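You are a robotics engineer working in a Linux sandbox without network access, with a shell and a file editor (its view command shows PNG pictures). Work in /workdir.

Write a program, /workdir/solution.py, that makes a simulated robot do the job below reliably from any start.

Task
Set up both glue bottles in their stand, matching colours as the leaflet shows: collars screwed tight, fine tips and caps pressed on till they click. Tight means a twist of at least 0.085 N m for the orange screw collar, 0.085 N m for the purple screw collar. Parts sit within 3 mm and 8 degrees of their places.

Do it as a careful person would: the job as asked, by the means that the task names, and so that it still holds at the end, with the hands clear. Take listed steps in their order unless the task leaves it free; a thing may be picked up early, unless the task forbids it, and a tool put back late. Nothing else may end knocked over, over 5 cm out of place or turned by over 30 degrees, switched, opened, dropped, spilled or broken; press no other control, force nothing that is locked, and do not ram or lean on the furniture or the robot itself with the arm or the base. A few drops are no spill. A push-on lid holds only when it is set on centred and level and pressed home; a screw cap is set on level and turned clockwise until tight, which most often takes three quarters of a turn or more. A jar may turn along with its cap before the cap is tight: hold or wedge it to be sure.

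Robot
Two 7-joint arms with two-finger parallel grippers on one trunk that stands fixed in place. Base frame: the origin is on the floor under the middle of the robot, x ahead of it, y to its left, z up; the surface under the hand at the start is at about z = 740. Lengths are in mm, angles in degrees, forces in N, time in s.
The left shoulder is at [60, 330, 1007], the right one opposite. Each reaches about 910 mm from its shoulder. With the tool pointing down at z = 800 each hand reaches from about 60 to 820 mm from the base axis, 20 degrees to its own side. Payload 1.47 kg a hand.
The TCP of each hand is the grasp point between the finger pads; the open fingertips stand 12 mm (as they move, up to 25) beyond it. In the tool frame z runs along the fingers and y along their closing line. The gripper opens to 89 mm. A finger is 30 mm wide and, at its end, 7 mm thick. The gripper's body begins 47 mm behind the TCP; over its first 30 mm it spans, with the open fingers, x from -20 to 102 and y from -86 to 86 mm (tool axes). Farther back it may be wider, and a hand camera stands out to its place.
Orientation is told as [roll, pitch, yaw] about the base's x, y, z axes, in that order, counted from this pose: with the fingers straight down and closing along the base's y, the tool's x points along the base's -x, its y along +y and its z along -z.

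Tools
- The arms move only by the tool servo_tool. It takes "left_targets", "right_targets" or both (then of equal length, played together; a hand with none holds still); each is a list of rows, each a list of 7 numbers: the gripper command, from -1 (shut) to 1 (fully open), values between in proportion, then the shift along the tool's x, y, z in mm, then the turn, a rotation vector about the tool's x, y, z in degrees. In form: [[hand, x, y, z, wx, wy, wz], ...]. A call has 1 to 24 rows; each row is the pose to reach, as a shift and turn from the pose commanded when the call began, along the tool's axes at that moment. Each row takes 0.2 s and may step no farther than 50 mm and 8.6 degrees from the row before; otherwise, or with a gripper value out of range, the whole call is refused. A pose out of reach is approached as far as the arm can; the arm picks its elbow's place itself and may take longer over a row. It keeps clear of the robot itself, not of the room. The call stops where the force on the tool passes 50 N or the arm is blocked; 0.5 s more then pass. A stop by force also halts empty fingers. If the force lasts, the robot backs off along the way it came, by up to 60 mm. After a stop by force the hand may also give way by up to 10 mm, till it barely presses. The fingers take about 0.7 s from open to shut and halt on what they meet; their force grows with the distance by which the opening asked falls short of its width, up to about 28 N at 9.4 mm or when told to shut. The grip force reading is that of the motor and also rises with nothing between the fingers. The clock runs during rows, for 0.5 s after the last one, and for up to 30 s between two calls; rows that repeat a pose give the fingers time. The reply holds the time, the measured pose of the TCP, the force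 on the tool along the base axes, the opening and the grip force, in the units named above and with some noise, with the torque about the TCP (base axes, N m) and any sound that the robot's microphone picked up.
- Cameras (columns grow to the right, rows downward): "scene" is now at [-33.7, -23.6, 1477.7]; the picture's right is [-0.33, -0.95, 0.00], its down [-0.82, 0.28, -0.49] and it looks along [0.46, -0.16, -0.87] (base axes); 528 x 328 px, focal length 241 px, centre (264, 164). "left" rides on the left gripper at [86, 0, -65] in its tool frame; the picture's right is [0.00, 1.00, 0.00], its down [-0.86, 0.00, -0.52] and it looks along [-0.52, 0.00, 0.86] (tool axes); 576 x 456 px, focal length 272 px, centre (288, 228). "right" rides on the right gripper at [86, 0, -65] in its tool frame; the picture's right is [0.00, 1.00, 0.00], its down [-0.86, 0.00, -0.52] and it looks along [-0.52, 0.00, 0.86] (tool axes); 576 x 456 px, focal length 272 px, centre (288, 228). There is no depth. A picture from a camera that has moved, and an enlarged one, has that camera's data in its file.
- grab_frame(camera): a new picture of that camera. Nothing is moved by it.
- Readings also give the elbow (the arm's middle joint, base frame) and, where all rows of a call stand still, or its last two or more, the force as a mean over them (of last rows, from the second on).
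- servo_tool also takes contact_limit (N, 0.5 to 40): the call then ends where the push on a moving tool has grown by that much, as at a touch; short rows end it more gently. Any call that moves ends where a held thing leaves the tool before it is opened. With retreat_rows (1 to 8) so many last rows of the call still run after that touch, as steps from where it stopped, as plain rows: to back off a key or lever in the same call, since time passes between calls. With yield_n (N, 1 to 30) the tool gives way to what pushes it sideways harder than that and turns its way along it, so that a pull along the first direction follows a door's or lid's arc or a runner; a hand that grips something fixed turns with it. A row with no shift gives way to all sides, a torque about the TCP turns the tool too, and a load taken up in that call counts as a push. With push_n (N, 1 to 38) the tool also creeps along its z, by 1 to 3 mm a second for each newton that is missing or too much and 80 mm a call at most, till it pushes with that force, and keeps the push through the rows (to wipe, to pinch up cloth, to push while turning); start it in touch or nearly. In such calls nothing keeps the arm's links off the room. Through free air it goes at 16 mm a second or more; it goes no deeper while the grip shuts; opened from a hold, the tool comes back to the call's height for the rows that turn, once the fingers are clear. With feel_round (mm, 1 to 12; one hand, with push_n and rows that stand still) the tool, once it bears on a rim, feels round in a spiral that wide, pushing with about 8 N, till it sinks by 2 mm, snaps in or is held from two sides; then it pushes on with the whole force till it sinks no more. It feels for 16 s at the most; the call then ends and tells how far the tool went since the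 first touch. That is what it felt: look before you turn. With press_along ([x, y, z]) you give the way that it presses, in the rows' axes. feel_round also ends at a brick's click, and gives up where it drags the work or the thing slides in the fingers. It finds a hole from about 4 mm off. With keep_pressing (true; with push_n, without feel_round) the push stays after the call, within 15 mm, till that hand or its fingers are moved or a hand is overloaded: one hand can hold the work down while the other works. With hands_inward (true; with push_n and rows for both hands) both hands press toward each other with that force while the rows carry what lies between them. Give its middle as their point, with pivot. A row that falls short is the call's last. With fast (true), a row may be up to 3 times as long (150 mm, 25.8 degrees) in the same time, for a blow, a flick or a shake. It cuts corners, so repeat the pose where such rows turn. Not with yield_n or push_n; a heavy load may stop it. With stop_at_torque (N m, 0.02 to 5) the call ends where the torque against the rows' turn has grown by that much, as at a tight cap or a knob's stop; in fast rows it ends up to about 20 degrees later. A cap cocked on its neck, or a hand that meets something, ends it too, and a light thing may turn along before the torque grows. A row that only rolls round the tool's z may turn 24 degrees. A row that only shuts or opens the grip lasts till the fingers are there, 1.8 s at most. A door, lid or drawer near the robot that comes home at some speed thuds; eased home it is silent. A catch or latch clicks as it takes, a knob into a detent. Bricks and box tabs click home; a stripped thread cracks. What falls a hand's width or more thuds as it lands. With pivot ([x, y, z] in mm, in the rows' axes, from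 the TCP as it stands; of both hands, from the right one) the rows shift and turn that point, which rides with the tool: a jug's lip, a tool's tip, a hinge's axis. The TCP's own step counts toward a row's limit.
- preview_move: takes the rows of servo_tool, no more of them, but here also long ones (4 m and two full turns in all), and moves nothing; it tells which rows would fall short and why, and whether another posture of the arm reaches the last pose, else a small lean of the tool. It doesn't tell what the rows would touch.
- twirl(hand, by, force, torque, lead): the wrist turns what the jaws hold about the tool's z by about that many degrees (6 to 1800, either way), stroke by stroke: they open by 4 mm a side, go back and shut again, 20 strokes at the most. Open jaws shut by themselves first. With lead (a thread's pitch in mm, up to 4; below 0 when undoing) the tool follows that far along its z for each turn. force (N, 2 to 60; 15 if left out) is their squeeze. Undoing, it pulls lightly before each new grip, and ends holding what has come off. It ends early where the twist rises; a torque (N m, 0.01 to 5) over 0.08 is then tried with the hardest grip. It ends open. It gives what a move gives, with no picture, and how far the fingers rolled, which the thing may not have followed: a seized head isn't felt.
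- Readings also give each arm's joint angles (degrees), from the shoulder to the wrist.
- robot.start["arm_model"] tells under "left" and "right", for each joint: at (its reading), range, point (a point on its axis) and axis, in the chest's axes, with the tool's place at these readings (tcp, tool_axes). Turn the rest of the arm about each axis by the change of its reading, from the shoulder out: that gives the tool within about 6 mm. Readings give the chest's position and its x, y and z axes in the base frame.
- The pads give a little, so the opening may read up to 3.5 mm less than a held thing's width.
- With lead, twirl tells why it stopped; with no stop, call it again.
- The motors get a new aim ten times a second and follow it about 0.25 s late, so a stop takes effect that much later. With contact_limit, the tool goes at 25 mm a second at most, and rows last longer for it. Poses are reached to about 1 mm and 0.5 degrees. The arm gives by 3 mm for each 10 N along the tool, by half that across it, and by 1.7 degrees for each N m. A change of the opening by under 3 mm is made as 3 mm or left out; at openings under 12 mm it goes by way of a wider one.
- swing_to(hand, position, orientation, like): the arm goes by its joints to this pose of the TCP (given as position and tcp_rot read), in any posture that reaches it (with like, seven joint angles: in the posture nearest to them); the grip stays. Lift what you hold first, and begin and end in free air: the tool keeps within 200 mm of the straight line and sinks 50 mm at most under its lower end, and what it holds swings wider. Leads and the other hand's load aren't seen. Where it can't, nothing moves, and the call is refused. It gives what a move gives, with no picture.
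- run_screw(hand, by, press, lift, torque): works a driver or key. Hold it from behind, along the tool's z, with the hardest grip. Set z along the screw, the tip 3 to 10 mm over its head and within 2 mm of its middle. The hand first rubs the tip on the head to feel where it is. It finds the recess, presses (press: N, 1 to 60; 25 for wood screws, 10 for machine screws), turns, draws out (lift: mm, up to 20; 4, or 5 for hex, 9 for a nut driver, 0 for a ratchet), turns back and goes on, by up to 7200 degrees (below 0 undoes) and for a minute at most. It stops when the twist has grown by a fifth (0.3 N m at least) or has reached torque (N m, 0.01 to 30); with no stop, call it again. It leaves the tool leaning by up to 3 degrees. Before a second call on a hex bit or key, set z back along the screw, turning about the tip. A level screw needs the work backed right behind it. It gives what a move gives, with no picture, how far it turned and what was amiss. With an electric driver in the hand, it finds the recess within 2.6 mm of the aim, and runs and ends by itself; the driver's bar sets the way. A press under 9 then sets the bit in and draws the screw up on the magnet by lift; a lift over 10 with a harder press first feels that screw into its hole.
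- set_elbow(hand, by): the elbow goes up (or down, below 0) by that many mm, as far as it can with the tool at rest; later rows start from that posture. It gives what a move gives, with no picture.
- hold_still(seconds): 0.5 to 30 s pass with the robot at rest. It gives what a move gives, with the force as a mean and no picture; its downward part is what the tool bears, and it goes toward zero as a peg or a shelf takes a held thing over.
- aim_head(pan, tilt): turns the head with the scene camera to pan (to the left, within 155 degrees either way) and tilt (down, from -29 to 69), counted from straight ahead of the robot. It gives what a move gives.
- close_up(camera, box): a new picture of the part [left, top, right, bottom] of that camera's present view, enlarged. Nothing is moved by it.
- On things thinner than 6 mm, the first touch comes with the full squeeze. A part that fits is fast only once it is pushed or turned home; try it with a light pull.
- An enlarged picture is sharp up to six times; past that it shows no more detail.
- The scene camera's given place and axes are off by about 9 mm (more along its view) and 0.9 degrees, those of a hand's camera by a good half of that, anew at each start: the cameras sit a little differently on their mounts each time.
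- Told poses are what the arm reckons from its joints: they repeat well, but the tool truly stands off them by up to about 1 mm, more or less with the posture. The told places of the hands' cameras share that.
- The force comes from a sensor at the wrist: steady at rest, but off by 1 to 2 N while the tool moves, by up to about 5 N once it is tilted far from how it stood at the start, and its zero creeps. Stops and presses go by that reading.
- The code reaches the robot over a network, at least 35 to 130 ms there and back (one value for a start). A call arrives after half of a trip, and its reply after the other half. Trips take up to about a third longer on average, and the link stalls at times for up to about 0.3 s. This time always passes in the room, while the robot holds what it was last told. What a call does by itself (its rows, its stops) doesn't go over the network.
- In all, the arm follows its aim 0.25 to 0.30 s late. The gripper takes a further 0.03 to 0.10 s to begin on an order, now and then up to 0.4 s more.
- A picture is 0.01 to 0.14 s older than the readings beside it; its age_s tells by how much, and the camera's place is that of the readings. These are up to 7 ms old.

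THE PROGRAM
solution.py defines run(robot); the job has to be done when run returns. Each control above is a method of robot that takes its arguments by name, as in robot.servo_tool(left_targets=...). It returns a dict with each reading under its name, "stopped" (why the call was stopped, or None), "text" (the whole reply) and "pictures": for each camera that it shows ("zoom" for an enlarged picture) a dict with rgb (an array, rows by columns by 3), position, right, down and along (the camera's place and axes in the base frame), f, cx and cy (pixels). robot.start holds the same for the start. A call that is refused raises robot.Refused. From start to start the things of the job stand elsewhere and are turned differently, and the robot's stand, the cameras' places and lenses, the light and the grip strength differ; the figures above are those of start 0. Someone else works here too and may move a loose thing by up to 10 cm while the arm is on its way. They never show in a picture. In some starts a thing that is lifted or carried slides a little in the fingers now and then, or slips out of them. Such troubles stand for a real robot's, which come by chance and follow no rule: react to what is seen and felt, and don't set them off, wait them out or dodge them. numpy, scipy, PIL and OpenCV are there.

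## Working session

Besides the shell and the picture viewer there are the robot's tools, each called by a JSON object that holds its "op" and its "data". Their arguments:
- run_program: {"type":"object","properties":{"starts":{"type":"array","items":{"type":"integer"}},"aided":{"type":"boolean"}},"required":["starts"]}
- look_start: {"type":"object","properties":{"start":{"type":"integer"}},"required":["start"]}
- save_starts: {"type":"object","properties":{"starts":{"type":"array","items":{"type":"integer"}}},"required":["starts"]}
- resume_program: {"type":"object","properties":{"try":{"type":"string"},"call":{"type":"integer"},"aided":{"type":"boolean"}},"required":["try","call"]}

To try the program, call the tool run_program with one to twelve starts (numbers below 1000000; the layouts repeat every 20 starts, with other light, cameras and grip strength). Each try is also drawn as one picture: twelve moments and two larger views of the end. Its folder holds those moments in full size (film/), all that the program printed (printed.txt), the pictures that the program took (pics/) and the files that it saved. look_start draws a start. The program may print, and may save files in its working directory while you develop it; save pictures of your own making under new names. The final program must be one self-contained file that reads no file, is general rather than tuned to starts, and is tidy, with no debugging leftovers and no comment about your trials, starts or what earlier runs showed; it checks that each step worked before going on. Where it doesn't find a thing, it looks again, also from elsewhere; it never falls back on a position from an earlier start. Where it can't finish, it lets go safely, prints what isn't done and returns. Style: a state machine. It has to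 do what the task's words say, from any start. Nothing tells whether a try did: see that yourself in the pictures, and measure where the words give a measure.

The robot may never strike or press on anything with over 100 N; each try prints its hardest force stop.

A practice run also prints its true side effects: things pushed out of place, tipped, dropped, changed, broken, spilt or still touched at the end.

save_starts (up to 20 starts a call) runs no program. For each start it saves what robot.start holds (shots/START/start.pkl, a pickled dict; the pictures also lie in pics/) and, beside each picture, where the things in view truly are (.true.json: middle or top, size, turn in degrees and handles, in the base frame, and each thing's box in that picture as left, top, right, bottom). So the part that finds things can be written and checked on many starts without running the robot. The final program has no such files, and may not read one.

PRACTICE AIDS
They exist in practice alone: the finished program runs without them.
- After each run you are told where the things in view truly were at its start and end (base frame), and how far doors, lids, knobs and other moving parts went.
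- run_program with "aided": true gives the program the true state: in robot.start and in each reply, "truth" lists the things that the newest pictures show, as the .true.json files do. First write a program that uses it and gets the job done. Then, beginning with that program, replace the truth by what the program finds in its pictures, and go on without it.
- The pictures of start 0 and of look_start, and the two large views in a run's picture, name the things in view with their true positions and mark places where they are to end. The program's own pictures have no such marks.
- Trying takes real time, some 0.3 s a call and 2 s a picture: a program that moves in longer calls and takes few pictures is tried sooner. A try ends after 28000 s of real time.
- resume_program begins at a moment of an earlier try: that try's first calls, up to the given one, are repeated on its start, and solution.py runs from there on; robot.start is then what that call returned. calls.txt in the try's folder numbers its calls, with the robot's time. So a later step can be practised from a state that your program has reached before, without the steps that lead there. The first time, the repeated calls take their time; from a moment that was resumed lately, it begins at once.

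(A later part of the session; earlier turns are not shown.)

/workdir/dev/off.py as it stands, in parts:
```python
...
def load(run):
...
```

```bash
cd /workdir && cat > lg.sh <<'EOF'
#!/bin/bash
# lg.sh run [from] [to]
grep -v '^      #[0-9]* [lr] p' runs/$1/printed.txt | awk -v a=${2:-0} -v b=${3:-99999} '{ if (match($0,/#[0-9]+/)) n=substr($0,RSTART+1,RLENGTH-1)+0; if (n>=a && n<=b) print }' | cut -c1-${W:-170}
EOF
chmod +x lg.sh; for s in 5 12 19; do echo == $s; ./lg.sh 027_start$s | grep -n -i 'cap' | sed -n '1,200p' | grep -v recog | head -36; done
```

```text
== 5
258:#653 t957 cpu24 FIND orange cap right
260:#657 t963 cpu24 PICK orange cap right
261:    #662 reach_for orange cap sup 1.00 miss 0.06 c[401.1 -64.3 756.5] tilt 90.8 hd 1 | err[-0.9 -0.3  0.5] tilt 90 yaw -89.0
263:#669 t980 cpu24 HAND_OVER orange cap right
264:HAND_OVER: there is no room to hand the orange cap over
265:#669 t980 cpu24 RECOVER orange cap right
266:#670 t981 cpu24 LAY_DOWN orange cap right
268:#675 t992 cpu25 FIND orange cap right
270:#680 t1000 cpu25 PICK orange cap right
271:    #685 reach_for orange cap sup 0.99 miss 0.08 c[415.4 -69.9 756.5] tilt 90.4 hd 91 | err[ 0.4 -0.9  0.5] tilt 90 yaw 1.0
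273:#690 t1016 cpu25 HAND_OVER orange cap right
274:    #696 measure_hold orange cap sup 0.94 miss 0.16 c[404.9  12.1 883.6] tilt 45.4 hd 90 | err[-0.1  0.1 -0.4] tilt 45 yaw -67.0
276:#705 t1032 cpu25 ALIGN orange cap left
277:    #712 measure_hold orange cap sup 0.95 miss 0.10 c[530.5 169.5 907.2] tilt 1.0 hd -92 | err[-0.5 -0.5  0.2] tilt 1 yaw 16.0
279:    #717 measure_hold orange cap sup 0.96 miss 0.11 c[530.  169.5 894.1] tilt 1.0 hd -92 | err[-0.  -0.5  0.1] tilt 1 yaw 16.0
281:#717 t1047 cpu26 PRESS orange cap left
284:#740 t1070 cpu26 CHECK orange cap left
288:    #746 check orange cap sup 0.94 miss 0.14 c[530.1 169.1 862. ] tilt 0.1 hd 89 | err[0.1 0.1 0. ] tilt 0 yaw 16.0
289:the orange cap is in its place
290:#746 t1078 cpu26 FIND purple cap left
292:#750 t1084 cpu27 PICK purple cap left
293:#751 t1088 cpu27 RAKE purple cap left
294:    #755 reach_for purple cap sup 0.87 miss 0.22 c[345.2 191.9 747.6] tilt 89.9 hd -102 | err[0.2 0.9 0.6] tilt 90 yaw 168.0
295:#763 t1103 cpu27 FIND purple cap right
297:#768 t1112 cpu28 PICK purple cap right
298:    #773 reach_for purple cap sup 0.85 miss 0.25 c[330.  195.3 747.6] tilt 90.1 hd -102 | err[-0.   0.3  0.6] tilt 90 yaw -12.0
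300:#780 t1128 cpu28 HAND_OVER purple cap right
301:    #785 measure_hold purple cap sup 0.90 miss 0.14 c[410.5  10.7 883.7] tilt 45.7 hd 65 | err[-0.5 -0.3 -0.3] tilt 46 yaw 145.0
303:#794 t1146 cpu28 ALIGN purple cap left
304:    #802 measure_hold purple cap sup 0.96 miss 0.12 c[530.   90.  905.7] tilt 0.4 hd -86 | err[-0.  -0.  -0.3] tilt 0 yaw -104.0
306:    #805 measure_hold purple cap sup 0.98 miss 0.10 c[529.4  90.  893.9] tilt 0.5 hd -86 | err[-0.6 -0.  -0.1] tilt 1 yaw -104.0
308:#805 t1162 cpu28 PRESS purple cap left
311:#829 t1185 cpu28 CHECK purple cap left
315:    #835 check purple cap sup 0.93 miss 0.19 c[529.7  90.3 861.2] tilt 1.1 hd 93 | err[-0.3  0.3 -0.8] tilt 0 yaw -104.0
316:#835 t1193 cpu28 REGRIP purple cap left
317:    #839 reach_for purple cap sup 1.00 miss 0.08 c[529.4  90.2 861.2] tilt 0.6 hd 93 | err[-0.6  0.2 -0.8] tilt 0 yaw -104.0
== 12
271:#808 t1268 cpu33 FIND orange cap right
273:#812 t1274 cpu33 PICK orange cap right
274:    #817 reach_for orange cap sup 1.00 miss 0.08 c[329.8 -40.2 747.5] tilt 90.9 hd 39 | err[-0.2 -0.2  0.5] tilt 90 yaw -51.0
276:#824 t1290 cpu34 HAND_OVER orange cap left
277:HAND_OVER: there is no room to hand the orange cap over
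278:#824 t1290 cpu34 RECOVER orange cap left
279:#825 t1291 cpu34 LAY_DOWN orange cap left
281:#830 t1302 cpu34 FIND orange cap left
283:#835 t1310 cpu34 PICK orange cap left
284:    #840 reach_for orange cap sup 0.99 miss 0.09 c[413.4  58.6 756.6] tilt 90.1 hd -90 | err[-0.6 -0.4  0.6] tilt 90 yaw 179.0
286:#847 t1327 cpu35 HAND_OVER orange cap right
287:HAND_OVER: there is no room to hand the orange cap over
288:#847 t1327 cpu35 RECOVER orange cap right
289:#847 t1327 cpu35 LAY_DOWN orange cap right
291:#853 t1337 cpu35 FIND orange cap right
293:#859 t1347 cpu36 PICK orange cap right
294:    #864 reach_for orange cap sup 0.99 miss 0.12 c[414.2 100.  756.4] tilt 91.0 hd 180 | err[-0.8 -0.   0.4] tilt 90 yaw 90.0
296:#868 t1362 cpu36 HAND_OVER orange cap left
297:    #874 measure_hold orange cap sup 0.83 miss 0.16 c[403.6 -11.8 884.6] tilt 47.2 hd -90 | err[-0.4  0.2  0.6] tilt 47 yaw 145.0
299:#883 t1379 cpu36 ALIGN orange cap right
300:    #890 measure_hold orange cap sup 0.94 miss 0.15 c[529.1  20.7 905.6] tilt 0.4 hd -99 | err[-0.9 -0.3  0.6] tilt 1 yaw 43.0
302:    #893 measure_hold orange cap sup 0.96 miss 0.15 c[528.7  19.8 894.2] tilt 0.0 hd -99 | err[-0.3  0.8  0.2] tilt 0 yaw 43.0
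304:#893 t1392 cpu36 PRESS orange cap right
307:#918 t1417 cpu36 CHECK orange cap right
311:    #924 check orange cap sup 0.99 miss 0.12 c[528.7  20.  862.3] tilt 0.3 hd 90 | err[-0.3 -0.   0.3] tilt 0 yaw 44.0
312:the orange cap is in its place
313:#924 t1426 cpu36 FIND purple cap right
315:#928 t1433 cpu37 PICK purple cap right
316:    #933 reach_for purple cap sup 0.95 miss 0.12 c[380.7 216.8 756.5] tilt 90.6 hd -77 | err[-0.3 -0.2  0.5] tilt 90 yaw 13.0
318:#937 t1447 cpu37 HAND_OVER purple cap left
319:    #942 measure_hold purple cap sup 0.82 miss 0.18 c[404.2 -12.6 883.5] tilt 44.5 hd -89 | err[-0.8 -0.6  0.5] tilt 45 yaw 67.0
321:#948 t1460 cpu37 ALIGN purple cap right
322:    #956 measure_hold purple cap sup 0.97 miss 0.14 c[528.1 -59.8 905. ] tilt 0.5 hd -80 | err[-0.9  0.2  1. ] tilt 1 yaw -17.0
324:    #962 measure_hold purple cap sup 0.97 miss 0.12 c[529.3 -60.  895.2] tilt 0.4 hd -80 | err[0.3 0.  1.2] tilt 1 yaw -17.0
326:#962 t1477 cpu38 PRESS purple cap right
329:#989 t1504 cpu38 CHECK purple cap right
== 19
195:#601 t917 cpu26 FIND orange cap left
197:#605 t923 cpu26 PICK orange cap left
198:    #610 reach_for orange cap sup 1.00 miss 0.06 c[ 213.6 -149.2  747.5] tilt 89.4 hd 51 | err[ 0.6 -0.2  0.5] tilt 90 yaw 141.0
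200:#617 t941 cpu26 HAND_OVER orange cap left
201:HAND_OVER: there is no room to hand the orange cap over
202:#617 t941 cpu26 RECOVER orange cap left
203:#618 t942 cpu26 LAY_DOWN orange cap left
205:#623 t951 cpu27 FIND orange cap left
207:#628 t957 cpu27 PICK orange cap left
208:    #633 reach_for orange cap sup 0.95 miss 0.11 c[313.5 100.  756.4] tilt 90.5 hd 0 | err[-1.5  0.   0.4] tilt 90 yaw 90.0
210:#638 t971 cpu27 HAND_OVER orange cap left
211:    #644 measure_hold orange cap sup 0.84 miss 0.16 c[304.2 -12.1 884.4] tilt 45.5 hd -90 | err[ 0.2 -0.1 -0.6] tilt 45 yaw 37.0
213:#650 t988 cpu27 ALIGN orange cap right
214:    #656 measure_hold orange cap sup 0.93 miss 0.14 c[431.1  20.2 905.8] tilt 1.0 hd -91 | err[ 0.1  0.2 -0.2] tilt 1 yaw -43.0
216:    #661 measure_hold orange cap sup 0.98 miss 0.11 c[431.   20.1 895.3] tilt 0.2 hd -91 | err[0.  0.1 0.3] tilt 1 yaw -43.0
218:#661 t1002 cpu28 PRESS orange cap right
221:#686 t1028 cpu28 CHECK orange cap right
225:    #692 check orange cap sup 0.94 miss 0.15 c[431.1  19.1 862.1] tilt 0.1 hd 91 | err[ 0.1 -0.9  0.1] tilt 0 yaw -43.0
226:#692 t1035 cpu28 SQUARE orange cap right
229:#705 t1053 cpu28 CHECK orange cap left
233:    #710 check orange cap sup 0.94 miss 0.14 c[429.4  20.8 862. ] tilt 0.2 hd 90 | err[-0.6 -0.2  0. ] tilt 0 yaw -44.0
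234:#710 t1058 cpu28 REGRIP orange cap left
235:    #714 reach_for orange cap sup 1.00 miss 0.06 c[429.8  21.1 862. ] tilt 0.2 hd 90 | err[-0.2  0.1  0. ] tilt 0 yaw -44.0
237:#718 t1071 cpu29 PRESS orange cap left
240:#767 t1122 cpu29 CHECK orange cap left
244:    #772 check orange cap sup 0.96 miss 0.13 c[429.2  20.5 862.2] tilt 0.1 hd 91 | err[-0.8  0.5  0.2] tilt 0 yaw -44.0
245:#772 t1127 cpu29 REGRIP orange cap left
246:    #776 reach_for orange cap sup 0.98 miss 0.10 c[429.9  20.6 862.1] tilt 0.0 hd 91 | err[-0.1  0.6  0.1] tilt 0 yaw -44.0
248:#782 t1143 cpu29 PRESS orange cap left
251:#829 t1193 cpu29 CHECK orange cap left
255:    #834 check orange cap sup 0.96 miss 0.14 c[429.8  19.8 862.3] tilt 0.1 hd 90 | err[-0.2 -0.2  0.3] tilt 0 yaw -43.0
256:#834 t1198 cpu29 REGRIP orange cap left
257:    #838 reach_for orange cap sup 0.98 miss 0.09 c[430.3  19.7 862.3] tilt 0.1 hd 90 | err[ 0.3 -0.3  0.3] tilt 0 yaw -43.0
259:#843 t1212 cpu30 PRESS orange cap left
262:#889 t1260 cpu30 CHECK orange cap left
266:    #894 check orange cap sup 0.96 miss 0.13 c[429.5  18.4 862. ] tilt 0.0 hd 90 | err[ 0.5 -0.6  0. ] tilt 0 yaw -41.0
```

```bash
cd /workdir && ./lg.sh 027_start5 805 900; echo; ./lg.sh 027_start12 962 1060; echo; ./lg.sh 027_start19 661 775; grep -n -i 'stopp\|force\|blocked' runs/027_start19/printed.txt | head
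```

```text
    #805 measure_hold purple cap sup 0.98 miss 0.10 c[529.4  90.  893.9] tilt 0.5 hd -86 | err[-0.6 -0.  -0.1] tilt 1 yaw -104.0
    #805 measure_fitted purple tip sup 0.94 miss 0.12 c[529.5  90.  853.8] tilt 0.0 hd 91 | err[-0.5 -0.  -0.2] tilt 0 yaw 20.0
#805 t1162 cpu28 PRESS purple cap left
      #822 None ['heard: snap']
    #827 press -> (True, np.float64(-0.329821888256447))
#829 t1185 cpu28 CHECK purple cap left
    #835 measure_fitted purple bottle sup 0.82 miss 0.12 c[529.8  90.4 793.7] tilt 0.0 hd 92 | err[-0.2  0.4  0.7] tilt 0 yaw 92.0
    #835 measure_fitted purple collar sup 0.92 miss 0.14 c[529.8  90.4 831.5] tilt 0.0 hd 89 | err[-0.2  0.4 -0.5] tilt 0 yaw -7.0
    #835 measure_fitted purple tip sup 0.72 miss 0.14 c[529.8  90.3 854. ] tilt 0.0 hd 91 | err[-0.2  0.3  0. ] tilt 0 yaw 20.0
    #835 check purple cap sup 0.93 miss 0.19 c[529.7  90.3 861.2] tilt 1.1 hd 93 | err[-0.3  0.3 -0.8] tilt 0 yaw -104.0
#835 t1193 cpu28 REGRIP purple cap left
    #839 reach_for purple cap sup 1.00 miss 0.08 c[529.4  90.2 861.2] tilt 0.6 hd 93 | err[-0.6  0.2 -0.8] tilt 0 yaw -104.0
    #844 shut left gap 14.4 for 14.0
#844 t1208 cpu29 PRESS purple cap left
    #863 press -> (False, np.float64(-13.158257944879324))
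    #895 press -> (False, np.float64(-1.8991008423216726))
#897 t1261 cpu29 CHECK purple cap left

    #962 measure_hold purple cap sup 0.97 miss 0.12 c[529.3 -60.  895.2] tilt 0.4 hd -80 | err[0.3 0.  1.2] tilt 1 yaw -17.0
    #962 measure_fitted purple tip sup 0.90 miss 0.16 c[529.4 -60.1 854.5] tilt 0.0 hd 89 | err[-0.6 -0.1  0.5] tilt 0 yaw -108.0
#962 t1477 cpu38 PRESS purple cap right
      #981 None ['heard: snap']
    #987 press -> (True, np.float64(-0.3686665561199334))
#989 t1504 cpu38 CHECK purple cap right
    #995 measure_fitted purple bottle sup 0.84 miss 0.16 c[528.4 -60.  792.9] tilt 0.1 hd 91 | err[-1.6  1.  -0.1] tilt 0 yaw 90.0
    #995 measure_fitted purple collar sup 0.84 miss 0.20 c[528.4 -60.  830.9] tilt 0.0 hd 87 | err[-1.6  1.  -1.1] tilt 0 yaw -140.0
    #995 measure_fitted purple tip sup 0.81 miss 0.21 c[528.3 -59.9 855.2] tilt 0.0 hd 89 | err[-1.7  1.1  1.2] tilt 0 yaw -108.0
    #995 check purple cap sup 0.94 miss 0.18 c[528.4 -59.9 861.9] tilt 0.2 hd 91 | err[-1.6  1.1 -0.1] tilt 0 yaw -17.0
#995 t1512 cpu38 REGRIP purple cap right
    #999 reach_for purple cap sup 0.97 miss 0.06 c[528.6 -60.8 861.9] tilt 0.2 hd 91 | err[-1.4  0.2 -0.1] tilt 0 yaw -17.0
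    #1004 shut right gap 14.5 for 14.0
#1004 t1527 cpu39 PRESS purple cap right
    #1023 press -> (False, np.float64(-7.015645995299337))
    #1055 press -> (False, np.float64(-3.0640774625873064))
#1057 t1583 cpu39 CHECK purple cap right

    #661 measure_hold orange cap sup 0.98 miss 0.11 c[431.   20.1 895.3] tilt 0.2 hd -91 | err[0.  0.1 0.3] tilt 1 yaw -43.0
    #661 measure_fitted orange tip sup 0.91 miss 0.12 c[431.1  20.4 854.4] tilt 0.0 hd 91 | err[0.1 0.4 0.4] tilt 0 yaw 49.0
#661 t1002 cpu28 PRESS orange cap right
      #679 None ['heard: snap']
    #684 press -> (True, np.float64(-0.34482736443851536))
#686 t1028 cpu28 CHECK orange cap right
    #692 measure_fitted orange bottle sup 0.84 miss 0.14 c[431.   19.2 793.6] tilt 0.0 hd 92 | err[-0.  -0.8  0.6] tilt 0 yaw -88.0
    #692 measure_fitted orange collar sup 0.86 miss 0.15 c[431.1  19.2 831.6] tilt 0.0 hd 93 | err[ 0.1 -0.8 -0.4] tilt 0 yaw -10.0
    #692 measure_fitted orange tip sup 0.72 miss 0.14 c[431.2  19.2 854.6] tilt 0.0 hd 91 | err[ 0.2 -0.8  0.6] tilt 0 yaw 50.0
    #692 check orange cap sup 0.94 miss 0.15 c[431.1  19.1 862.1] tilt 0.1 hd 91 | err[ 0.1 -0.9  0.1] tilt 0 yaw -43.0
#692 t1035 cpu28 SQUARE orange cap right
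    #697 reach_for orange collar sup 1.00 miss 0.13 c[431.4  20.  831.5] tilt 0.1 hd 93 | err[ 0.4 -0.  -0.5] tilt 0 yaw -10.0
    #701 shut left gap 24.8 for 24.7
#705 t1053 cpu28 CHECK orange cap left
    #710 measure_fitted orange bottle sup 0.77 miss 0.15 c[429.4  20.7 793.5] tilt 0.0 hd 90 | err[-0.6 -0.3  0.5] tilt 0 yaw -89.0
    #710 measure_fitted orange collar sup 0.89 miss 0.15 c[429.5  20.8 831.5] tilt 0.0 hd 94 | err[-0.5 -0.2 -0.5] tilt 0 yaw -12.0
    #710 measure_fitted orange tip sup 0.70 miss 0.23 c[429.5  20.8 855.4] tilt 0.0 hd 91 | err[-0.5 -0.2  1.4] tilt 0 yaw 49.0
    #710 check orange cap sup 0.94 miss 0.14 c[429.4  20.8 862. ] tilt 0.2 hd 90 | err[-0.6 -0.2  0. ] tilt 0 yaw -44.0
#710 t1058 cpu28 REGRIP orange cap left
    #714 reach_for orange cap sup 1.00 miss 0.06 c[429.8  21.1 862. ] tilt 0.2 hd 90 | err[-0.2  0.1  0. ] tilt 0 yaw -44.0
    #718 shut left gap 15.0 for 13.9
#718 t1071 cpu29 PRESS orange cap left
    #734 press -> (False, np.float64(-9.480858925097095))
    #765 press -> (False, np.float64(-3.068857639099974))
#767 t1122 cpu29 CHECK orange cap left
    #772 measure_fitted orange bottle sup 0.79 miss 0.14 c[429.1  20.4 793.7] tilt 0.0 hd 90 | err[-0.9  0.4  0.7] tilt 0 yaw -89.0
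    #772 measure_fitted orange collar sup 0.85 miss 0.16 c[429.2  20.5 831.7] tilt 0.0 hd 95 | err[-0.8  0.5 -0.3] tilt 0 yaw -11.0
    #772 measure_fitted orange tip sup 0.80 miss 0.15 c[429.2  20.5 855.4] tilt 0.0 hd 91 | err[-0.8  0.5  1.4] tilt 0 yaw 49.0
    #772 check orange cap sup 0.96 miss 0.13 c[429.2  20.5 862.2] tilt 0.1 hd 91 | err[-0.8  0.5  0.2] tilt 0 yaw -44.0
#772 t1127 cpu29 REGRIP orange cap left
111:      #279 stopped in row 19 (right hand): the torque grew by the amount asked; the commanded pose is now the measured one []
163:      #388 stopped in row 19 (right hand): the torque grew by the amount asked; the commanded pose is now the measured one []
220:      #499 stopped (right hand): the held thing left the tool; the commanded pose is now the measured one ['heard: thud']
255:      #593 stopped in row 2 (left hand): the force on the tool passed its limit at 50 N (the readings are from after the stop); the commanded pose is now the mea ['heard: snap']
272:      #621 stopped in row 10 (left hand): the force on the tool changed by as much as was asked; the commanded pose now lies on the row's line, as far along as t []
```

```bash
cd /workdir && ./lg.sh 027_start19 480 600; grep '^      #\(58[5-9]\|59[0-9]\) [lr] p' runs/027_start19/printed.txt
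```

```text
    #480 measure_fitted orange bottle sup 0.82 miss 0.13 c[430.8  20.1 793.7] tilt 0.0 hd 91 | err[-0.2  0.1  0.7] tilt 0 yaw -89.0
    #480 measure_fitted orange collar sup 0.86 miss 0.15 c[430.9  20.2 831.7] tilt 0.0 hd 93 | err[-0.1  0.2 -0.3] tilt 0 yaw -11.0
    #480 check orange tip sup 0.94 miss 0.15 c[430.8  20.4 853.8] tilt 1.5 hd 91 | err[-0.2  0.4 -0.2] tilt 0 yaw 49.0
the orange tip is in its place
#480 t747 cpu21 FIND purple tip right
    #486 recog purple tip sup 0.97 miss 0.10 c[ 397.4 -335.   746.3] tilt 90.6 hd 168 | err[ 0.4 -0.  -0.7] tilt 90 yaw 168.0
#486 t756 cpu22 PICK purple tip right
    #491 reach_for purple tip sup 0.96 miss 0.09 c[ 397.3 -334.9  746.6] tilt 90.5 hd 168 | err[ 0.3  0.1 -0.4] tilt 90 yaw 168.0
    #496 shut right gap 13.6 for 13.5
#497 t770 cpu22 HAND_OVER purple tip right
      #499 stopped (right hand): the held thing left the tool; the commanded pose is now the measured one ['heard: thud']
HAND_OVER: there is no room to hand the purple tip over
#507 t783 cpu22 RECOVER purple tip right
#508 t784 cpu22 CHECK purple tip right
    #513 measure_fitted purple bottle sup 0.84 miss 0.12 c[429.1 -58.7 793.6] tilt 0.0 hd 91 | err[0.1 0.3 0.6] tilt 0 yaw 91.0
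    #513 measure_fitted purple collar sup 0.85 miss 0.15 c[429.3 -58.9 831.6] tilt 0.0 hd 91 | err[ 0.3  0.1 -0.4] tilt 0 yaw 22.0
    #513 check purple tip sup 0.26 miss 0.34 c[427.2 -59.1 846.2] tilt 3.2 hd 90 | err[ 20.2 195.9  90.2] tilt 90 yaw -117.0
#513 t790 cpu23 FIND purple tip right
    #535 recog purple tip sup 0.86 miss 0.19 c[ 406.6 -254.6  755.7] tilt 87.4 hd -26 | err[-0.4  0.4 -0.3] tilt 90 yaw -117.0
    #539 recog purple tip sup 0.89 miss 0.16 c[ 406.5 -254.7  755.4] tilt 88.1 hd -26 | err[-0.5  0.3 -0.6] tilt 90 yaw -117.0
#539 t840 cpu25 PICK purple tip right
    #544 reach_for purple tip sup 0.99 miss 0.12 c[ 406.3 -254.5  756.2] tilt 88.5 hd -27 | err[-0.7  0.5  0.2] tilt 90 yaw -117.0
    #550 shut right gap 12.9 for 13.5
#551 t856 cpu25 HAND_OVER purple tip right
    #557 measure_hold purple tip sup 0.97 miss 0.09 c[305.3  13.5 886.1] tilt 47.3 hd 90 | err[ 0.3 -0.5  0.1] tilt 47 yaw 58.0
    #564 shut left gap 8.8 for 9.2
#566 t877 cpu25 ALIGN purple tip left
    #572 measure_hold purple tip sup 0.86 miss 0.11 c[429.5 -58.6 878.6] tilt 0.7 hd -87 | err[ 0.5  0.4 -0.4] tilt 1 yaw 158.0
    #572 measure_fitted purple collar sup 0.84 miss 0.16 c[429.5 -59.  831.7] tilt 0.0 hd 92 | err[ 0.5  0.  -0.3] tilt 0 yaw 22.0
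    #579 measure_hold purple tip sup 0.84 miss 0.14 c[430.3 -58.9 866.7] tilt 0.9 hd -87 | err[ 0.3  0.1 -0.3] tilt 1 yaw 158.0
    #579 measure_fitted purple collar sup 0.83 miss 0.15 c[429.4 -59.  831.7] tilt 0.0 hd 92 | err[ 0.4  0.  -0.3] tilt 0 yaw 22.0
#579 t893 cpu25 PRESS purple tip left
      #593 stopped in row 2 (left hand): the force on the tool passed its limit at 50 N (the readings are from after the stop); the commanded pose is now the mea ['heard:
    #593 press -> (True, np.float64(-1.7791709511872114))
#595 t909 cpu25 CHECK purple tip left
      #585 l p[429.4 -59.  878.2] r[  0.3   0.7 179.9] F[-0.7  0.2 11.8] T[0.05, 0.04, -0.02] gap 8.8
      #586 l p[429.7 -59.2 877.9] r[  0.2   0.3 179.9] F[-0.5  0.9 15.2] T[0.07, 0.06, -0.02] gap 8.8
      #587 l p[430.  -59.5 877.6] r[  0.4   0.4 179.8] F[-1.7  0.4 18.8] T[0.08, 0.06, -0.01] gap 8.8
      #588 l p[429.4 -59.6 876.6] r[  0.3   0.9 179.9] F[ 0.6 -0.8 18.9] T[-0.03, -0.02, -0.02] gap 8.8
      #589 l p[429.7 -59.7 876.4] r[  0.    0.5 179.9] F[ 0.3 -0.3 22.1] T[0.01, -0.01, -0.02] gap 8.8
      #590 l p[429.5 -59.3 875.9] r[  0.2   0.7 179.9] F[ 0.4 -0.6 24.5] T[-0.04, -0.02, -0.03] gap 8.8
      #591 l p[429.6 -59.1 874.6] r[  0.3   0.5 179.3] F[-0.2 -1.7 25.9] T[-0.02, -0.02, -0.03] gap 8.8
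      #592 l p[429.5 -59.3 874.1] r[  0.1   0.4 179.8] F[ 0.6 -1.5 28.4] T[-0.03, -0.01, -0.02] gap 8.8
      #593 l p[429.  -58.7 870.3] r[  0.    0.2 179.8] F[0.  0.1 1.8] T[0.08, 0.03, -0.01] gap 8.8
```

```bash
cd /workdir && grep '^      #\(8[0-2][0-9]\|84[5-9]\|85[0-9]\|86[0-3]\) [lr] p' runs/027_start5/printed.txt | cut -c1-150
```

```text
      #806 l p[529.6  89.7 912.7] r[  0.2   0.5 179.9] F[-0.1 -0.4 -0.6] T[0.05, -0.01, -0.01] gap 14.4
      #807 l p[528.5  90.1 909.8] r[ -0.2   0.4 179.9] F[ 0.  -0.4 -0.6] T[0.05, 0.0, -0.01] gap 14.4
      #808 l p[529.2  90.  907.8] r[ -0.3   0.9 179.9] F[ 0.  -0.5 -0.5] T[0.07, -0.01, -0.01] gap 14.4
      #809 l p[529.1  90.3 904.5] r[  0.2   0.9 179.9] F[ 0.1 -0.4 -0.5] T[0.06, 0.01, -0.01] gap 14.4
      #810 l p[529.3  90.2 902.4] r[  0.1   0.9 179.9] F[-0.2 -0.4 -0.5] T[0.06, -0.04, -0.01] gap 14.4
      #811 l p[529.   90.3 900.2] r[ -0.4   0.8 179.9] F[-0.2 -0.3 -0.6] T[0.05, -0.04, -0.01] gap 14.4
      #812 l p[529.   89.1 897.8] r[ -0.3   0.9 179.9] F[-0.1 -0.3 -0.6] T[0.05, -0.02, -0.01] gap 14.4
      #813 l p[528.9  90.2 895.1] r[  0.1   0.9 179.9] F[ 0.  -0.3 -0.5] T[0.05, 0.0, -0.01] gap 14.4
      #814 l p[528.6  90.3 892.6] r[  0.1   0.9 179.9] F[-0.1 -0.4 -0.5] T[0.06, -0.02, -0.01] gap 14.4
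      #815 l p[528.9  90.4 889.5] r[  0.1   0.9 179.9] F[ 0.  -0.3 -0.6] T[0.05, -0.01, -0.01] gap 14.4
      #816 l p[529.1  90.2 887.6] r[ -0.4   0.8 179.9] F[-0.2 -0.7 -0.4] T[0.11, -0.03, -0.01] gap 14.4
      #817 l p[529.   90.2 885.5] r[ -0.3   0.8 179.9] F[-0.1 -0.5 -0.7] T[0.07, -0.02, -0.01] gap 14.4
      #818 l p[529.6  89.9 884.6] r[  0.2   1.  179.9] F[-0.6 -0.1  2.6] T[0.07, 0.0, 0.0] gap 14.4
      #819 l p[529.6  89.6 884.5] r[  0.2   1.1 180. ] F[-0.8  0.5  5.2] T[0.09, 0.03, 0.0] gap 14.4
      #820 l p[529.4  89.7 884.4] r[  0.1   1.  180. ] F[-0.5 -0.5  8.7] T[0.05, 0.0, -0.01] gap 14.4
      #821 l p[529.2  89.7 884.3] r[  0.2   1.2 180. ] F[ 0.2 -0.2 11.3] T[0.06, -0.03, 0.0] gap 14.4
      #822 l p[528.5  90.  883.2] r[  0.2   1.2 180. ] F[-0.2 -0.7 13.5] T[0.05, 0.03, 0.0] gap 14.4
      #823 l p[528.7  89.7 883.3] r[ -0.3   0.9 179.9] F[-0.2 -1.2  7.3] T[0.0, 0.04, 0.0] gap 14.4
      #824 l p[528.4  90.4 883.4] r[  0.    0.6 179.9] F[ 0.4 -1.1  3.1] T[0.01, 0.01, -0.01] gap 14.4
      #825 l p[528.6  90.4 883.4] r[ -0.3   0.6 179.9] F[-0.2 -1.5  2.1] T[0.01, -0.02, -0.01] gap 14.4
      #826 l p[528.8  90.2 883.4] r[ -0.3   0.7 179.9] F[ 0.  -0.8  1.8] T[0.03, 0.0, -0.01] gap 14.4
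      #827 l p[529.8  90.3 883.3] r[ -0.3   0.5 179.9] F[-0.7 -0.8  0.5] T[0.0, 0.03, 0.0] gap 14.4
      #845 l p[529.9  90.2 882.9] r[  0.6   0.2 153.1] F[-1.1 -0.1  4.7] T[0.02, -0.01, -0.01] gap 14.4
      #846 l p[529.7  90.1 882.8] r[  0.2   0.2 153. ] F[-1.5 -0.6  7.3] T[0.05, -0.03, -0.01] gap 14.4
      #847 l p[530.3  90.1 882.8] r[  0.2   0.  152.9] F[-1.8 -0.8 11.6] T[0.02, 0.01, -0.01] gap 14.4
      #848 l p[529.4  90.2 882.6] r[  0.2   0.2 152.9] F[-1.8 -1.  13.8] T[0.01, -0.02, -0.01] gap 14.4
      #849 l p[529.8  90.  882.6] r[ -0.1   0.1 153.3] F[-2.1 -0.7 17. ] T[0.0, 0.03, -0.02] gap 14.4
      #850 l p[529.9  90.  882.6] r[ -0.2   0.2 153.3] F[-2.9 -0.4 21.2] T[-0.01, 0.04, -0.01] gap 14.4
      #851 l p[530.1  90.1 882.5] r[  0.    0.  153.2] F[-2.6 -0.2 23.6] T[0.01, -0.02, 0.0] gap 14.4
      #852 l p[530.1  89.9 881.8] r[  0.    0.2 153.1] F[-2.1 -0.6 26.8] T[0.02, -0.01, -0.02] gap 14.4
      #853 l p[529.7  90.2 878. ] r[  0.1   0.  153. ] F[ 0.  -2.7 23.8] T[0.0, -0.04, -0.01] gap 14.4
      #854 l p[529.8  90.1 877.9] r[ -0.1  -0.2 152.9] F[-0.2 -1.8 28. ] T[-0.01, 0.0, -0.01] gap 14.4
      #855 l p[529.9  90.2 877.5] r[  0.   -0.1 152.9] F[-1.1 -2.3 30.6] T[0.01, 0.0, 0.0] gap 14.4
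      #856 l p[528.5  91.6 870.6] r[  0.   -0.3 152.9] F[ 1.5 -3.8 22.8] T[-0.03, -0.1, -0.01] gap 14.4
      #857 l p[528.9  91.6 870.7] r[  0.1  -0.7 153.2] F[ 1.3 -3.2 16.6] T[-0.03, -0.11, -0.02] gap 14.4
      #858 l p[528.7  91.6 870.7] r[  0.   -0.8 153.2] F[ 0.9 -2.1 10.1] T[0.0, -0.14, -0.02] gap 14.4
      #859 l p[529.   91.5 870.8] r[  0.   -1.3 153.3] F[-0.5 -0.7  5.4] T[0.0, -0.11, -0.02] gap 14.4
      #860 l p[529.   91.4 870.8] r[ -0.1  -0.9 153.3] F[-0.7  0.4  4.5] T[0.04, -0.04, -0.02] gap 14.4
      #861 l p[529.7  90.5 870.9] r[ -0.1  -1.1 153.3] F[-0.4  0.5  2.2] T[0.05, -0.02, -0.01] gap 14.4
      #862 l p[529.8  90.  870.8] r[ -0.1  -0.5 152.9] F[-0.9  0.7  2.2] T[0.08, -0.01, 0.0] gap 14.4
      #863 l p[529.6  90.1 870.7] r[  0.   -0.5 152.8] F[-0.5 -0.1 -0.2] T[0.06, -0.02, -0.01] gap 14.4
```

```bash
cd /workdir && ./lg.sh 027_start7 | grep -v '^    #\|^      #' | head -70
```

```text
#0 t0 cpu0 SURVEY None None
#79 t143 cpu9 FIND orange bottle None
#83 t149 cpu10 PICK orange bottle None
#94 t167 cpu10 ALIGN orange bottle left
#104 t181 cpu12 STAND_IN orange bottle left
#119 t196 cpu12 CHECK orange bottle left
the orange bottle is in its place
#125 t206 cpu12 FIND purple bottle left
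#129 t212 cpu13 PICK purple bottle left
#138 t228 cpu13 ALIGN purple bottle left
#149 t240 cpu13 STAND_IN purple bottle left
#166 t257 cpu13 CHECK purple bottle left
the purple bottle is in its place
#174 t270 cpu13 FIND orange collar left
#180 t281 cpu14 PICK orange collar left
PICK: the fingers did not get the orange collar
#191 t296 cpu14 RECOVER orange collar left
#193 t298 cpu14 FIND orange collar left
#224 t350 cpu16 PICK orange collar left
#235 t366 cpu16 ALIGN orange collar left
#245 t376 cpu17 START_THREAD orange collar left
#253 t393 cpu17 SCREW orange collar left
#316 t510 cpu17 CHECK orange collar left
the orange collar is in its place
#321 t516 cpu17 FIND purple collar left
#327 t526 cpu17 PICK purple collar left
#336 t540 cpu18 ALIGN purple collar right
#348 t550 cpu18 START_THREAD purple collar right
#355 t562 cpu18 SCREW purple collar right
#425 t692 cpu18 CHECK purple collar right
the purple collar is in its place
#430 t698 cpu18 FIND orange tip right
#436 t708 cpu19 PICK orange tip right
#446 t722 cpu19 HAND_OVER orange tip right
#461 t744 cpu19 ALIGN orange tip left
ALIGN: the orange tip cannot be brought to its seat
#469 t757 cpu19 RECOVER orange tip left
#470 t758 cpu19 CHECK orange tip left
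#475 t763 cpu20 FIND orange tip left
#502 t814 cpu22 PICK orange tip left
#513 t830 cpu22 HAND_OVER orange tip right
#529 t851 cpu22 ALIGN orange tip left
#538 t863 cpu22 PRESS orange tip left
#553 t878 cpu23 CHECK orange tip left
the orange tip is in its place
#559 t886 cpu23 FIND purple tip left
#565 t896 cpu23 PICK purple tip left
#576 t911 cpu23 HAND_OVER purple tip right
HAND_OVER: there is no room to hand the purple tip over
#576 t911 cpu24 RECOVER purple tip right
#577 t912 cpu24 LAY_DOWN purple tip right
#582 t921 cpu24 FIND purple tip right
#587 t929 cpu24 PICK purple tip right
#598 t946 cpu24 HAND_OVER purple tip right
#610 t960 cpu25 ALIGN purple tip left
ALIGN: the purple collar is not in its place
#616 t971 cpu25 RECOVER purple tip left
#616 t971 cpu25 LAY_DOWN purple tip left
#623 t983 cpu25 CHECK purple collar left
#630 t995 cpu26 FIND purple collar left
#658 t1054 cpu31 PICK purple collar left
PICK: the left fingers touched something
#667 t1068 cpu31 RECOVER purple collar left
#668 t1068 cpu31 FIND purple collar left
#673 t1073 cpu33 PICK purple collar left
PICK: the left fingers touched something
#681 t1086 cpu33 RECOVER purple collar left
#682 t1087 cpu33 FIND purple collar left
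#687 t1092 cpu34 PICK purple collar left
PICK: the fingers did not get the purple collar
```

```bash
cd /workdir && ./lg.sh 027_start7 174 236; echo ...; ./lg.sh 027_start7 458 472;  echo ...; ./lg.sh 027_start7 559 632
```

```text
    #174 check purple bottle sup 0.84 miss 0.12 c[429.9  89.5 793.9] tilt 0.3 hd 91 | err[-0.1 -0.5  0.9] tilt 0 yaw 91.0
the purple bottle is in its place
#174 t270 cpu13 FIND orange collar left
    #180 recog orange collar sup 0.94 miss 0.11 c[290.1 110.3 760.3] tilt 0.7 hd 94 | err[ 0.1  0.3 -0.7] tilt 0 yaw 39.0
#180 t281 cpu14 PICK orange collar left
    #185 reach_for orange collar sup 0.98 miss 0.11 c[290.2 109.3 761.4] tilt 0.8 hd 94 | err[-1.8 12.3  0.4] tilt 0 yaw 37.0
    #191 shut left gap 0.0 for 24.7
PICK: the fingers did not get the orange collar
#191 t296 cpu14 RECOVER orange collar left
#193 t298 cpu14 FIND orange collar left
    #220 recog orange collar sup 0.97 miss 0.12 c[305.9  25.9 760.9] tilt 0.6 hd 86 | err[-0.1 -0.1 -0.1] tilt 0 yaw 94.0
    #220 recog purple tip sup 1.00 miss 0.08 c[299.  -15.4 755.5] tilt 90.6 hd -168 | err[ 0.  -0.4 -0.5] tilt 90 yaw -78.0
    #224 recog orange collar sup 0.96 miss 0.14 c[305.9  25.8 761.3] tilt 0.1 hd 93 | err[-0.1 -0.2  0.3] tilt 0 yaw 94.0
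#224 t350 cpu16 PICK orange collar left
    #229 reach_for orange collar sup 0.99 miss 0.12 c[305.6  26.2 761.3] tilt 0.1 hd 94 | err[-0.4  0.2  0.3] tilt 0 yaw 94.0
    #234 shut left gap 24.7 for 24.8
#235 t366 cpu16 ALIGN orange collar left
...
    #459 shut left gap 1.7 for 1.2
#461 t744 cpu19 ALIGN orange tip left
ALIGN: the orange tip cannot be brought to its seat
#469 t757 cpu19 RECOVER orange tip left
#470 t758 cpu19 CHECK orange tip left
...
    #559 measure_fitted orange bottle sup 0.89 miss 0.16 c[431.5 170.2 793.9] tilt 0.0 hd 88 | err[0.5 0.2 0.9] tilt 0 yaw -92.0
    #559 measure_fitted orange collar sup 0.90 miss 0.14 c[431.4 170.1 831.9] tilt 0.0 hd 92 | err[ 0.4  0.1 -0.1] tilt 0 yaw 145.0
    #559 check orange tip sup 0.97 miss 0.11 c[431.2 170.1 854.3] tilt 0.4 hd 89 | err[0.2 0.1 0.3] tilt 0 yaw -44.0
the orange tip is in its place
#559 t886 cpu23 FIND purple tip left
    #565 recog purple tip sup 0.96 miss 0.13 c[298.9 -15.2 755.7] tilt 89.7 hd -168 | err[-0.1 -0.2 -0.3] tilt 90 yaw -78.0
#565 t896 cpu23 PICK purple tip left
    #570 reach_for purple tip sup 1.00 miss 0.07 c[299.1 -15.3 756.1] tilt 89.9 hd -168 | err[ 0.1 -0.3  0.1] tilt 90 yaw -78.0
    #575 shut right gap 13.2 for 13.5
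#576 t911 cpu23 HAND_OVER purple tip right
HAND_OVER: there is no room to hand the purple tip over
#576 t911 cpu24 RECOVER purple tip right
#577 t912 cpu24 LAY_DOWN purple tip right
      #580 stopped in row 9 (right hand): the force on the tool changed by as much as was asked; the commanded pose now lies on the row's line, as far along as t []
#582 t921 cpu24 FIND purple tip right
    #587 recog purple tip sup 0.96 miss 0.11 c[316.5 -69.  755.9] tilt 90.1 hd 89 | err[ 0.5 -0.  -0.1] tilt 90 yaw 180.0
#587 t929 cpu24 PICK purple tip right
    #592 reach_for purple tip sup 1.00 miss 0.07 c[316.  -69.2 756. ] tilt 90.2 hd 90 | err[ 0.  -0.2  0. ] tilt 90 yaw 180.0
    #597 shut right gap 12.7 for 13.5
#598 t946 cpu24 HAND_OVER purple tip right
    #604 measure_hold purple tip sup 0.95 miss 0.12 c[305.2  13.6 885.5] tilt 45.1 hd 90 | err[ 0.2 -0.4  0.5] tilt 45 yaw -111.0
    #608 shut left gap 8.9 for 9.2
#610 t960 cpu25 ALIGN purple tip left
    #616 measure_hold purple tip sup 0.82 miss 0.13 c[429.3  91.1 878.8] tilt 0.7 hd -87 | err[-0.7  0.1 -0.2] tilt 0 yaw -16.0
    #616 measure_fitted purple collar sup 0.16 miss 0.38 c[427.   89.3 832.5] tilt 0.0 hd 89 | err[ 77.  -47.7  71.5] tilt 90 yaw 0.0
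ALIGN: the purple collar is not in its place
#616 t971 cpu25 RECOVER purple tip left
#616 t971 cpu25 LAY_DOWN purple tip left
      #621 stopped in row 9 (left hand): the force on the tool changed by as much as was asked; the commanded pose now lies on the row's line, as far along as th []
#623 t983 cpu25 CHECK purple collar left
    #630 measure_fitted purple bottle sup 0.10 miss 0.41 c[428.6  91.1 793.8] tilt 0.0 hd 88 | err[75.6 -8.9 32.8] tilt 90 yaw -176.0
    #630 check purple collar sup 0.19 miss 0.37 c[424.7  88.2 836.3] tilt 24.6 hd 91 | err[ 74.7 -49.8  75.3] tilt 90 yaw 4.0
#630 t995 cpu26 FIND purple collar left
```

```bash
cd /workdir && cat > q.py <<'EOF'
import sys,pickle,numpy as np
run,name,a,b=sys.argv[1],sys.argv[2],int(sys.argv[3]),int(sys.argv[4])
D=pickle.load(open('runs/%s/log.pkl'%run,'rb'))
for n,c,arg,r in D['log']:
    if a<=n<=b:
        if not isinstance(r,dict): print(n,c,r[:100]); continue
        h=arg.get('hand') or arg.get('camera') or ('left' if 'left_targets' in arg else 'right')
        t=[(x['name'][:14],x['centre'],x['tilt']) for x in r.get('truth',[]) or [] if name!='-' and all(w in x['name'] for w in name.split()) and 'foam' not in x['name']]
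        print(n,c[:6],h[0],'t%.0f'%r['time'],r.get(h+'_position'),r.get(h+'_tcp_rot'),'g',r.get(h+'_finger_gap'),'F',r.get(h+'_ft_force'),t,[l for l in r['text'].split('\n') if l.startswith('heard')] or '')
EOF
python q.py 027_start7 "purple bottle" 425 616 | awk '/purple/' | cut -c1-200 | awk '{print}' | sed -n '1,60p' | awk -F'F ' '{print substr($1,1,22), $2}'
```

```text
425 servo_ r t692 [429 [0.0, 0.6, 0.3] [('purple label g', [429.0, 91.0, 793.0], 0)] 
426 servo_ r t694 [429 [0.2, 0.4, 0.5] [('purple label g', [429.0, 91.0, 793.0], 0)] 
427 swing_ r t695 [499 [0.2, 0.5, 1.2] [('purple label g', [429.0, 91.0, 793.0], 0)] Traceback (most recent call last):
  File "/workdir/q.py", line 9, in <module>
    print(n,c[:6],h[0],'t%.0f'%r['time'],r.get(h+'_position'),r.get(h+'_tcp_rot'),'g',r.get(h+'_finger_gap'),'F',r.get(h+'_ft_force'),t,[l for l in r['text'].split('\n') if l.startswith('heard')] or '')
                               ~^^^^^^^^
KeyError: 'time'
```

```bash
cd /workdir && cat > q.py <<'EOF'
import sys,pickle,numpy as np
run,name,a,b=sys.argv[1],sys.argv[2],int(sys.argv[3]),int(sys.argv[4])
only=len(sys.argv)>5
D=pickle.load(open('runs/%s/log.pkl'%run,'rb')); R=dict(D['start']); last=None
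I=lambda v:'['+' '.join('%.0f'%x for x in v)+']'
for n,c,arg,r in D['log']:
    if isinstance(r,dict): R.update(r)
    if a<=n<=b:
        if not isinstance(r,dict): print(n,c,r[:100]); continue
        h=arg.get('hand') or arg.get('camera') or ('left' if 'left_targets' in arg else 'right')
        t=[(I(x['centre']),x['tilt']) for x in r.get('truth',[]) or [] if name!='-' and all(w in x['name'] for w in name.split()) and 'foam' not in x['name']]
        if only and (not t or t==last): continue
        last=t or last
        print(n,c[:5],h[0],'t%.0f'%R['time'],I(R[h+'_position']),I(R[h+'_tcp_rot']),'g%.1f'%R[h+'_finger_gap'],'F'+I(R[h+'_ft_force']),'E'+I(R[h+'_elbow']),*t,*[l for l in r['text'].split('\n') if l.startswith('heard')])
EOF
python q.py 027_start7 "purple bottle" 425 630 changes
```

```text
425 servo r t692 [430 90 924] [0 -0 118] g38.9 F[0 1 0] E[151 -215 1266] ('[429 91 793]', 0)
439 swing r t714 [271 250 850] [0 25 -48] g21.6 F[0 1 1] E[151 -160 1234] ('[352 99 762]', 90)
440 servo r t716 [261 263 812] [0 25 -48] g21.6 F[-0 1 1] E[156 -142 1217] ('[350 99 761]', 90)
622 servo l t982 [316 50 785] [-0 -0 -90] g22.8 F[-0 0 -0] E[109 279 1296] ('[353 100 761]', 90)
```

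```bash
cd /workdir && python q.py 027_start7 "purple bottle" 429 441; ./lg.sh 027_start7 430 447; python - <<'EOF'
import pickle
D=pickle.load(open('/workdir/runs/027_start7/log.pkl','rb'))
for e in D['log']:
    if e[0] in(438,439): print(e[1],e[2]); print(e[3]['text'])
EOF
```

```text
429 swing r t698 [381 -16 931] [0 -29 65] g88.8 F[0 1 1] E[39 -346 1304] ('[429 91 793]', 0)
430 close r t698 [381 -16 931] [0 -29 65] g88.8 F[0 1 1] E[39 -346 1304] ('[429 91 793]', 0)
431 swing r t702 [290 -560 1020] [-0 -0 180] g88.8 F[0 0 1] E[-13 -261 1287] ('[429 91 793]', 0)
432 servo l t703 [290 560 1020] [0 0 -180] g88.8 F[0 0 -0] E[-14 261 1287] ('[429 91 793]', 0)
433 swing l t705 [256 225 896] [0 -0 90] g88.8 F[-0 1 -0] E[-110 422 1234] ('[429 91 793]', 0)
434 close l t705 [256 225 896] [0 -0 90] g88.8 F[-0 1 -0] E[-110 422 1234] ('[429 91 793]', 0)
435 swing l t708 [299 267 897] [0 0 180] g88.8 F[0 0 0] E[-97 368 1257] ('[429 91 793]', 0)
436 close l t708 [299 267 897] [0 0 180] g88.8 F[0 0 0] E[-97 368 1257] ('[429 91 793]', 0)
437 swing l t710 [290 560 1020] [0 0 180] g88.8 F[-0 0 -0] E[-14 261 1287] ('[429 91 793]', 0)
438 servo r t712 [290 -560 1020] [-0 -0 180] g21.6 F[0 0 0] E[-13 -261 1287] ('[429 91 793]', 0)
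439 swing r t714 [271 250 850] [0 25 -48] g21.6 F[0 1 1] E[151 -160 1234] ('[352 99 762]', 90)
440 servo r t716 [261 263 812] [0 25 -48] g21.6 F[-0 1 1] E[156 -142 1217] ('[350 99 761]', 90)
441 close r t716 [261 263 812] [0 25 -48] g21.6 F[-0 1 1] E[156 -142 1217] ('[350 99 761]', 90)
    #430 measure_fitted purple bottle sup 0.84 miss 0.14 c[429.4  90.8 793.9] tilt 0.1 hd 91 | err[ 0.4 -0.2  0.9] tilt 0 yaw 91.0
    #430 check purple collar sup 0.89 miss 0.12 c[429.3  90.9 831.9] tilt 0.3 hd 90 | err[ 0.3 -0.1 -0.1] tilt 0 yaw -86.0
the purple collar is in its place
#430 t698 cpu18 FIND orange tip right
    #436 recog orange tip sup 0.86 miss 0.18 c[261.  262.1 749.9] tilt 82.8 hd -48 | err[1.  0.1 0.9] tilt 82 yaw -157.0
#436 t708 cpu19 PICK orange tip right
    #441 reach_for orange tip sup 0.86 miss 0.17 c[260.7 262.2 749.9] tilt 82.6 hd -49 | err[0.7 0.2 0.9] tilt 82 yaw -157.0
    #445 shut right gap 12.5 for 13.5
#446 t722 cpu19 HAND_OVER orange tip right
servo_tool {'right_targets': [[-0.5178056517412787, 0.0, 0.0, 0.0, 0.0, 0.0, 0.0]]}
time: 711.6
left_position: [289.9, 559.9, 1020.3]
left_tcp_rot: [0.0, 0.0, 179.8]
left_ft_force: [0.0, 0.4, -0.3]
left_mean force: [-0.02, 0.34, -0.46]
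left_torque: [-0.06, 0.0, 0.01]
left_finger_gap: 88.8
left_gripper_force: 0.1
left_joint angles: [-43.5, -30.1, -1.2, 136.1, -0.6, 74.0, -44.5]
left_elbow: [-13.8, 261.0, 1287.0]
right_position: [289.9, -560.3, 1020.0]
right_tcp_rot: [-0.2, -0.1, 180.0]
right_ft_force: [0.2, 0.5, 0.5]
right_mean force: [0.25, 0.63, 0.48]
right_torque: [-0.07, 0.02, 0.0]
right_finger_gap: 21.6
right_gripper_force: 0.0
right_joint angles: [-43.8, -29.9, -1.1, 135.9, -0.5, 74.1, -44.6]
right_elbow: [-13.0, -261.0, 1286.9]
right joints allow a turn about the tool's z of: [290.0, -210.0]
chest position: [0.0, -0.0, 1007.1]
chest axes: [[1.0, 0.0, 0.0], [0.0, 1.0, 0.0], [0.0, 0.0, 1.0]]
head pan, tilt: [8.6, 57.8]
swing_to {'hand': 'right', 'position': [271.6327160624656, 250.18852356837047, 850.2096289221331], 'orientation': [-3.1805546814635168e-15, 25.00000000000002, -48.12821004800176], 'like': [63.66162319967063, 30.104982624963895, 0.0, 99.74885063060879, 33.39463825372064, 45.472966946680316, -90.98635671584147]}
time: 714.5
left_position: [289.8, 560.0, 1020.3]
left_tcp_rot: [0.0, 0.0, 179.8]
left_ft_force: [0.0, 0.5, -0.6]
left_torque: [-0.07, 0.0, 0.01]
left_finger_gap: 88.8
left_gripper_force: 0.0
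left_joint angles: [-43.5, -30.1, -1.2, 136.1, -0.6, 74.0, -44.5]
left_elbow: [-13.8, 261.0, 1287.0]
right_position: [270.6, 250.5, 850.0]
right_tcp_rot: [0.1, 25.1, -47.8]
right_ft_force: [0.4, 1.1, 0.8]
right_torque: [-0.18, 0.02, 0.08]
right_finger_gap: 21.6
right_gripper_force: 0.0
right_joint angles: [60.9, 30.1, 3.3, 100.0, 31.4, 44.8, -90.1]
right_elbow: [150.9, -160.0, 1233.9]
chest position: [0.0, 0.1, 1007.1]
chest axes: [[1.0, 0.0001, 0.0], [-0.0001, 1.0, 0.0], [0.0, 0.0, 1.0]]
head pan, tilt: [8.6, 57.8]
```

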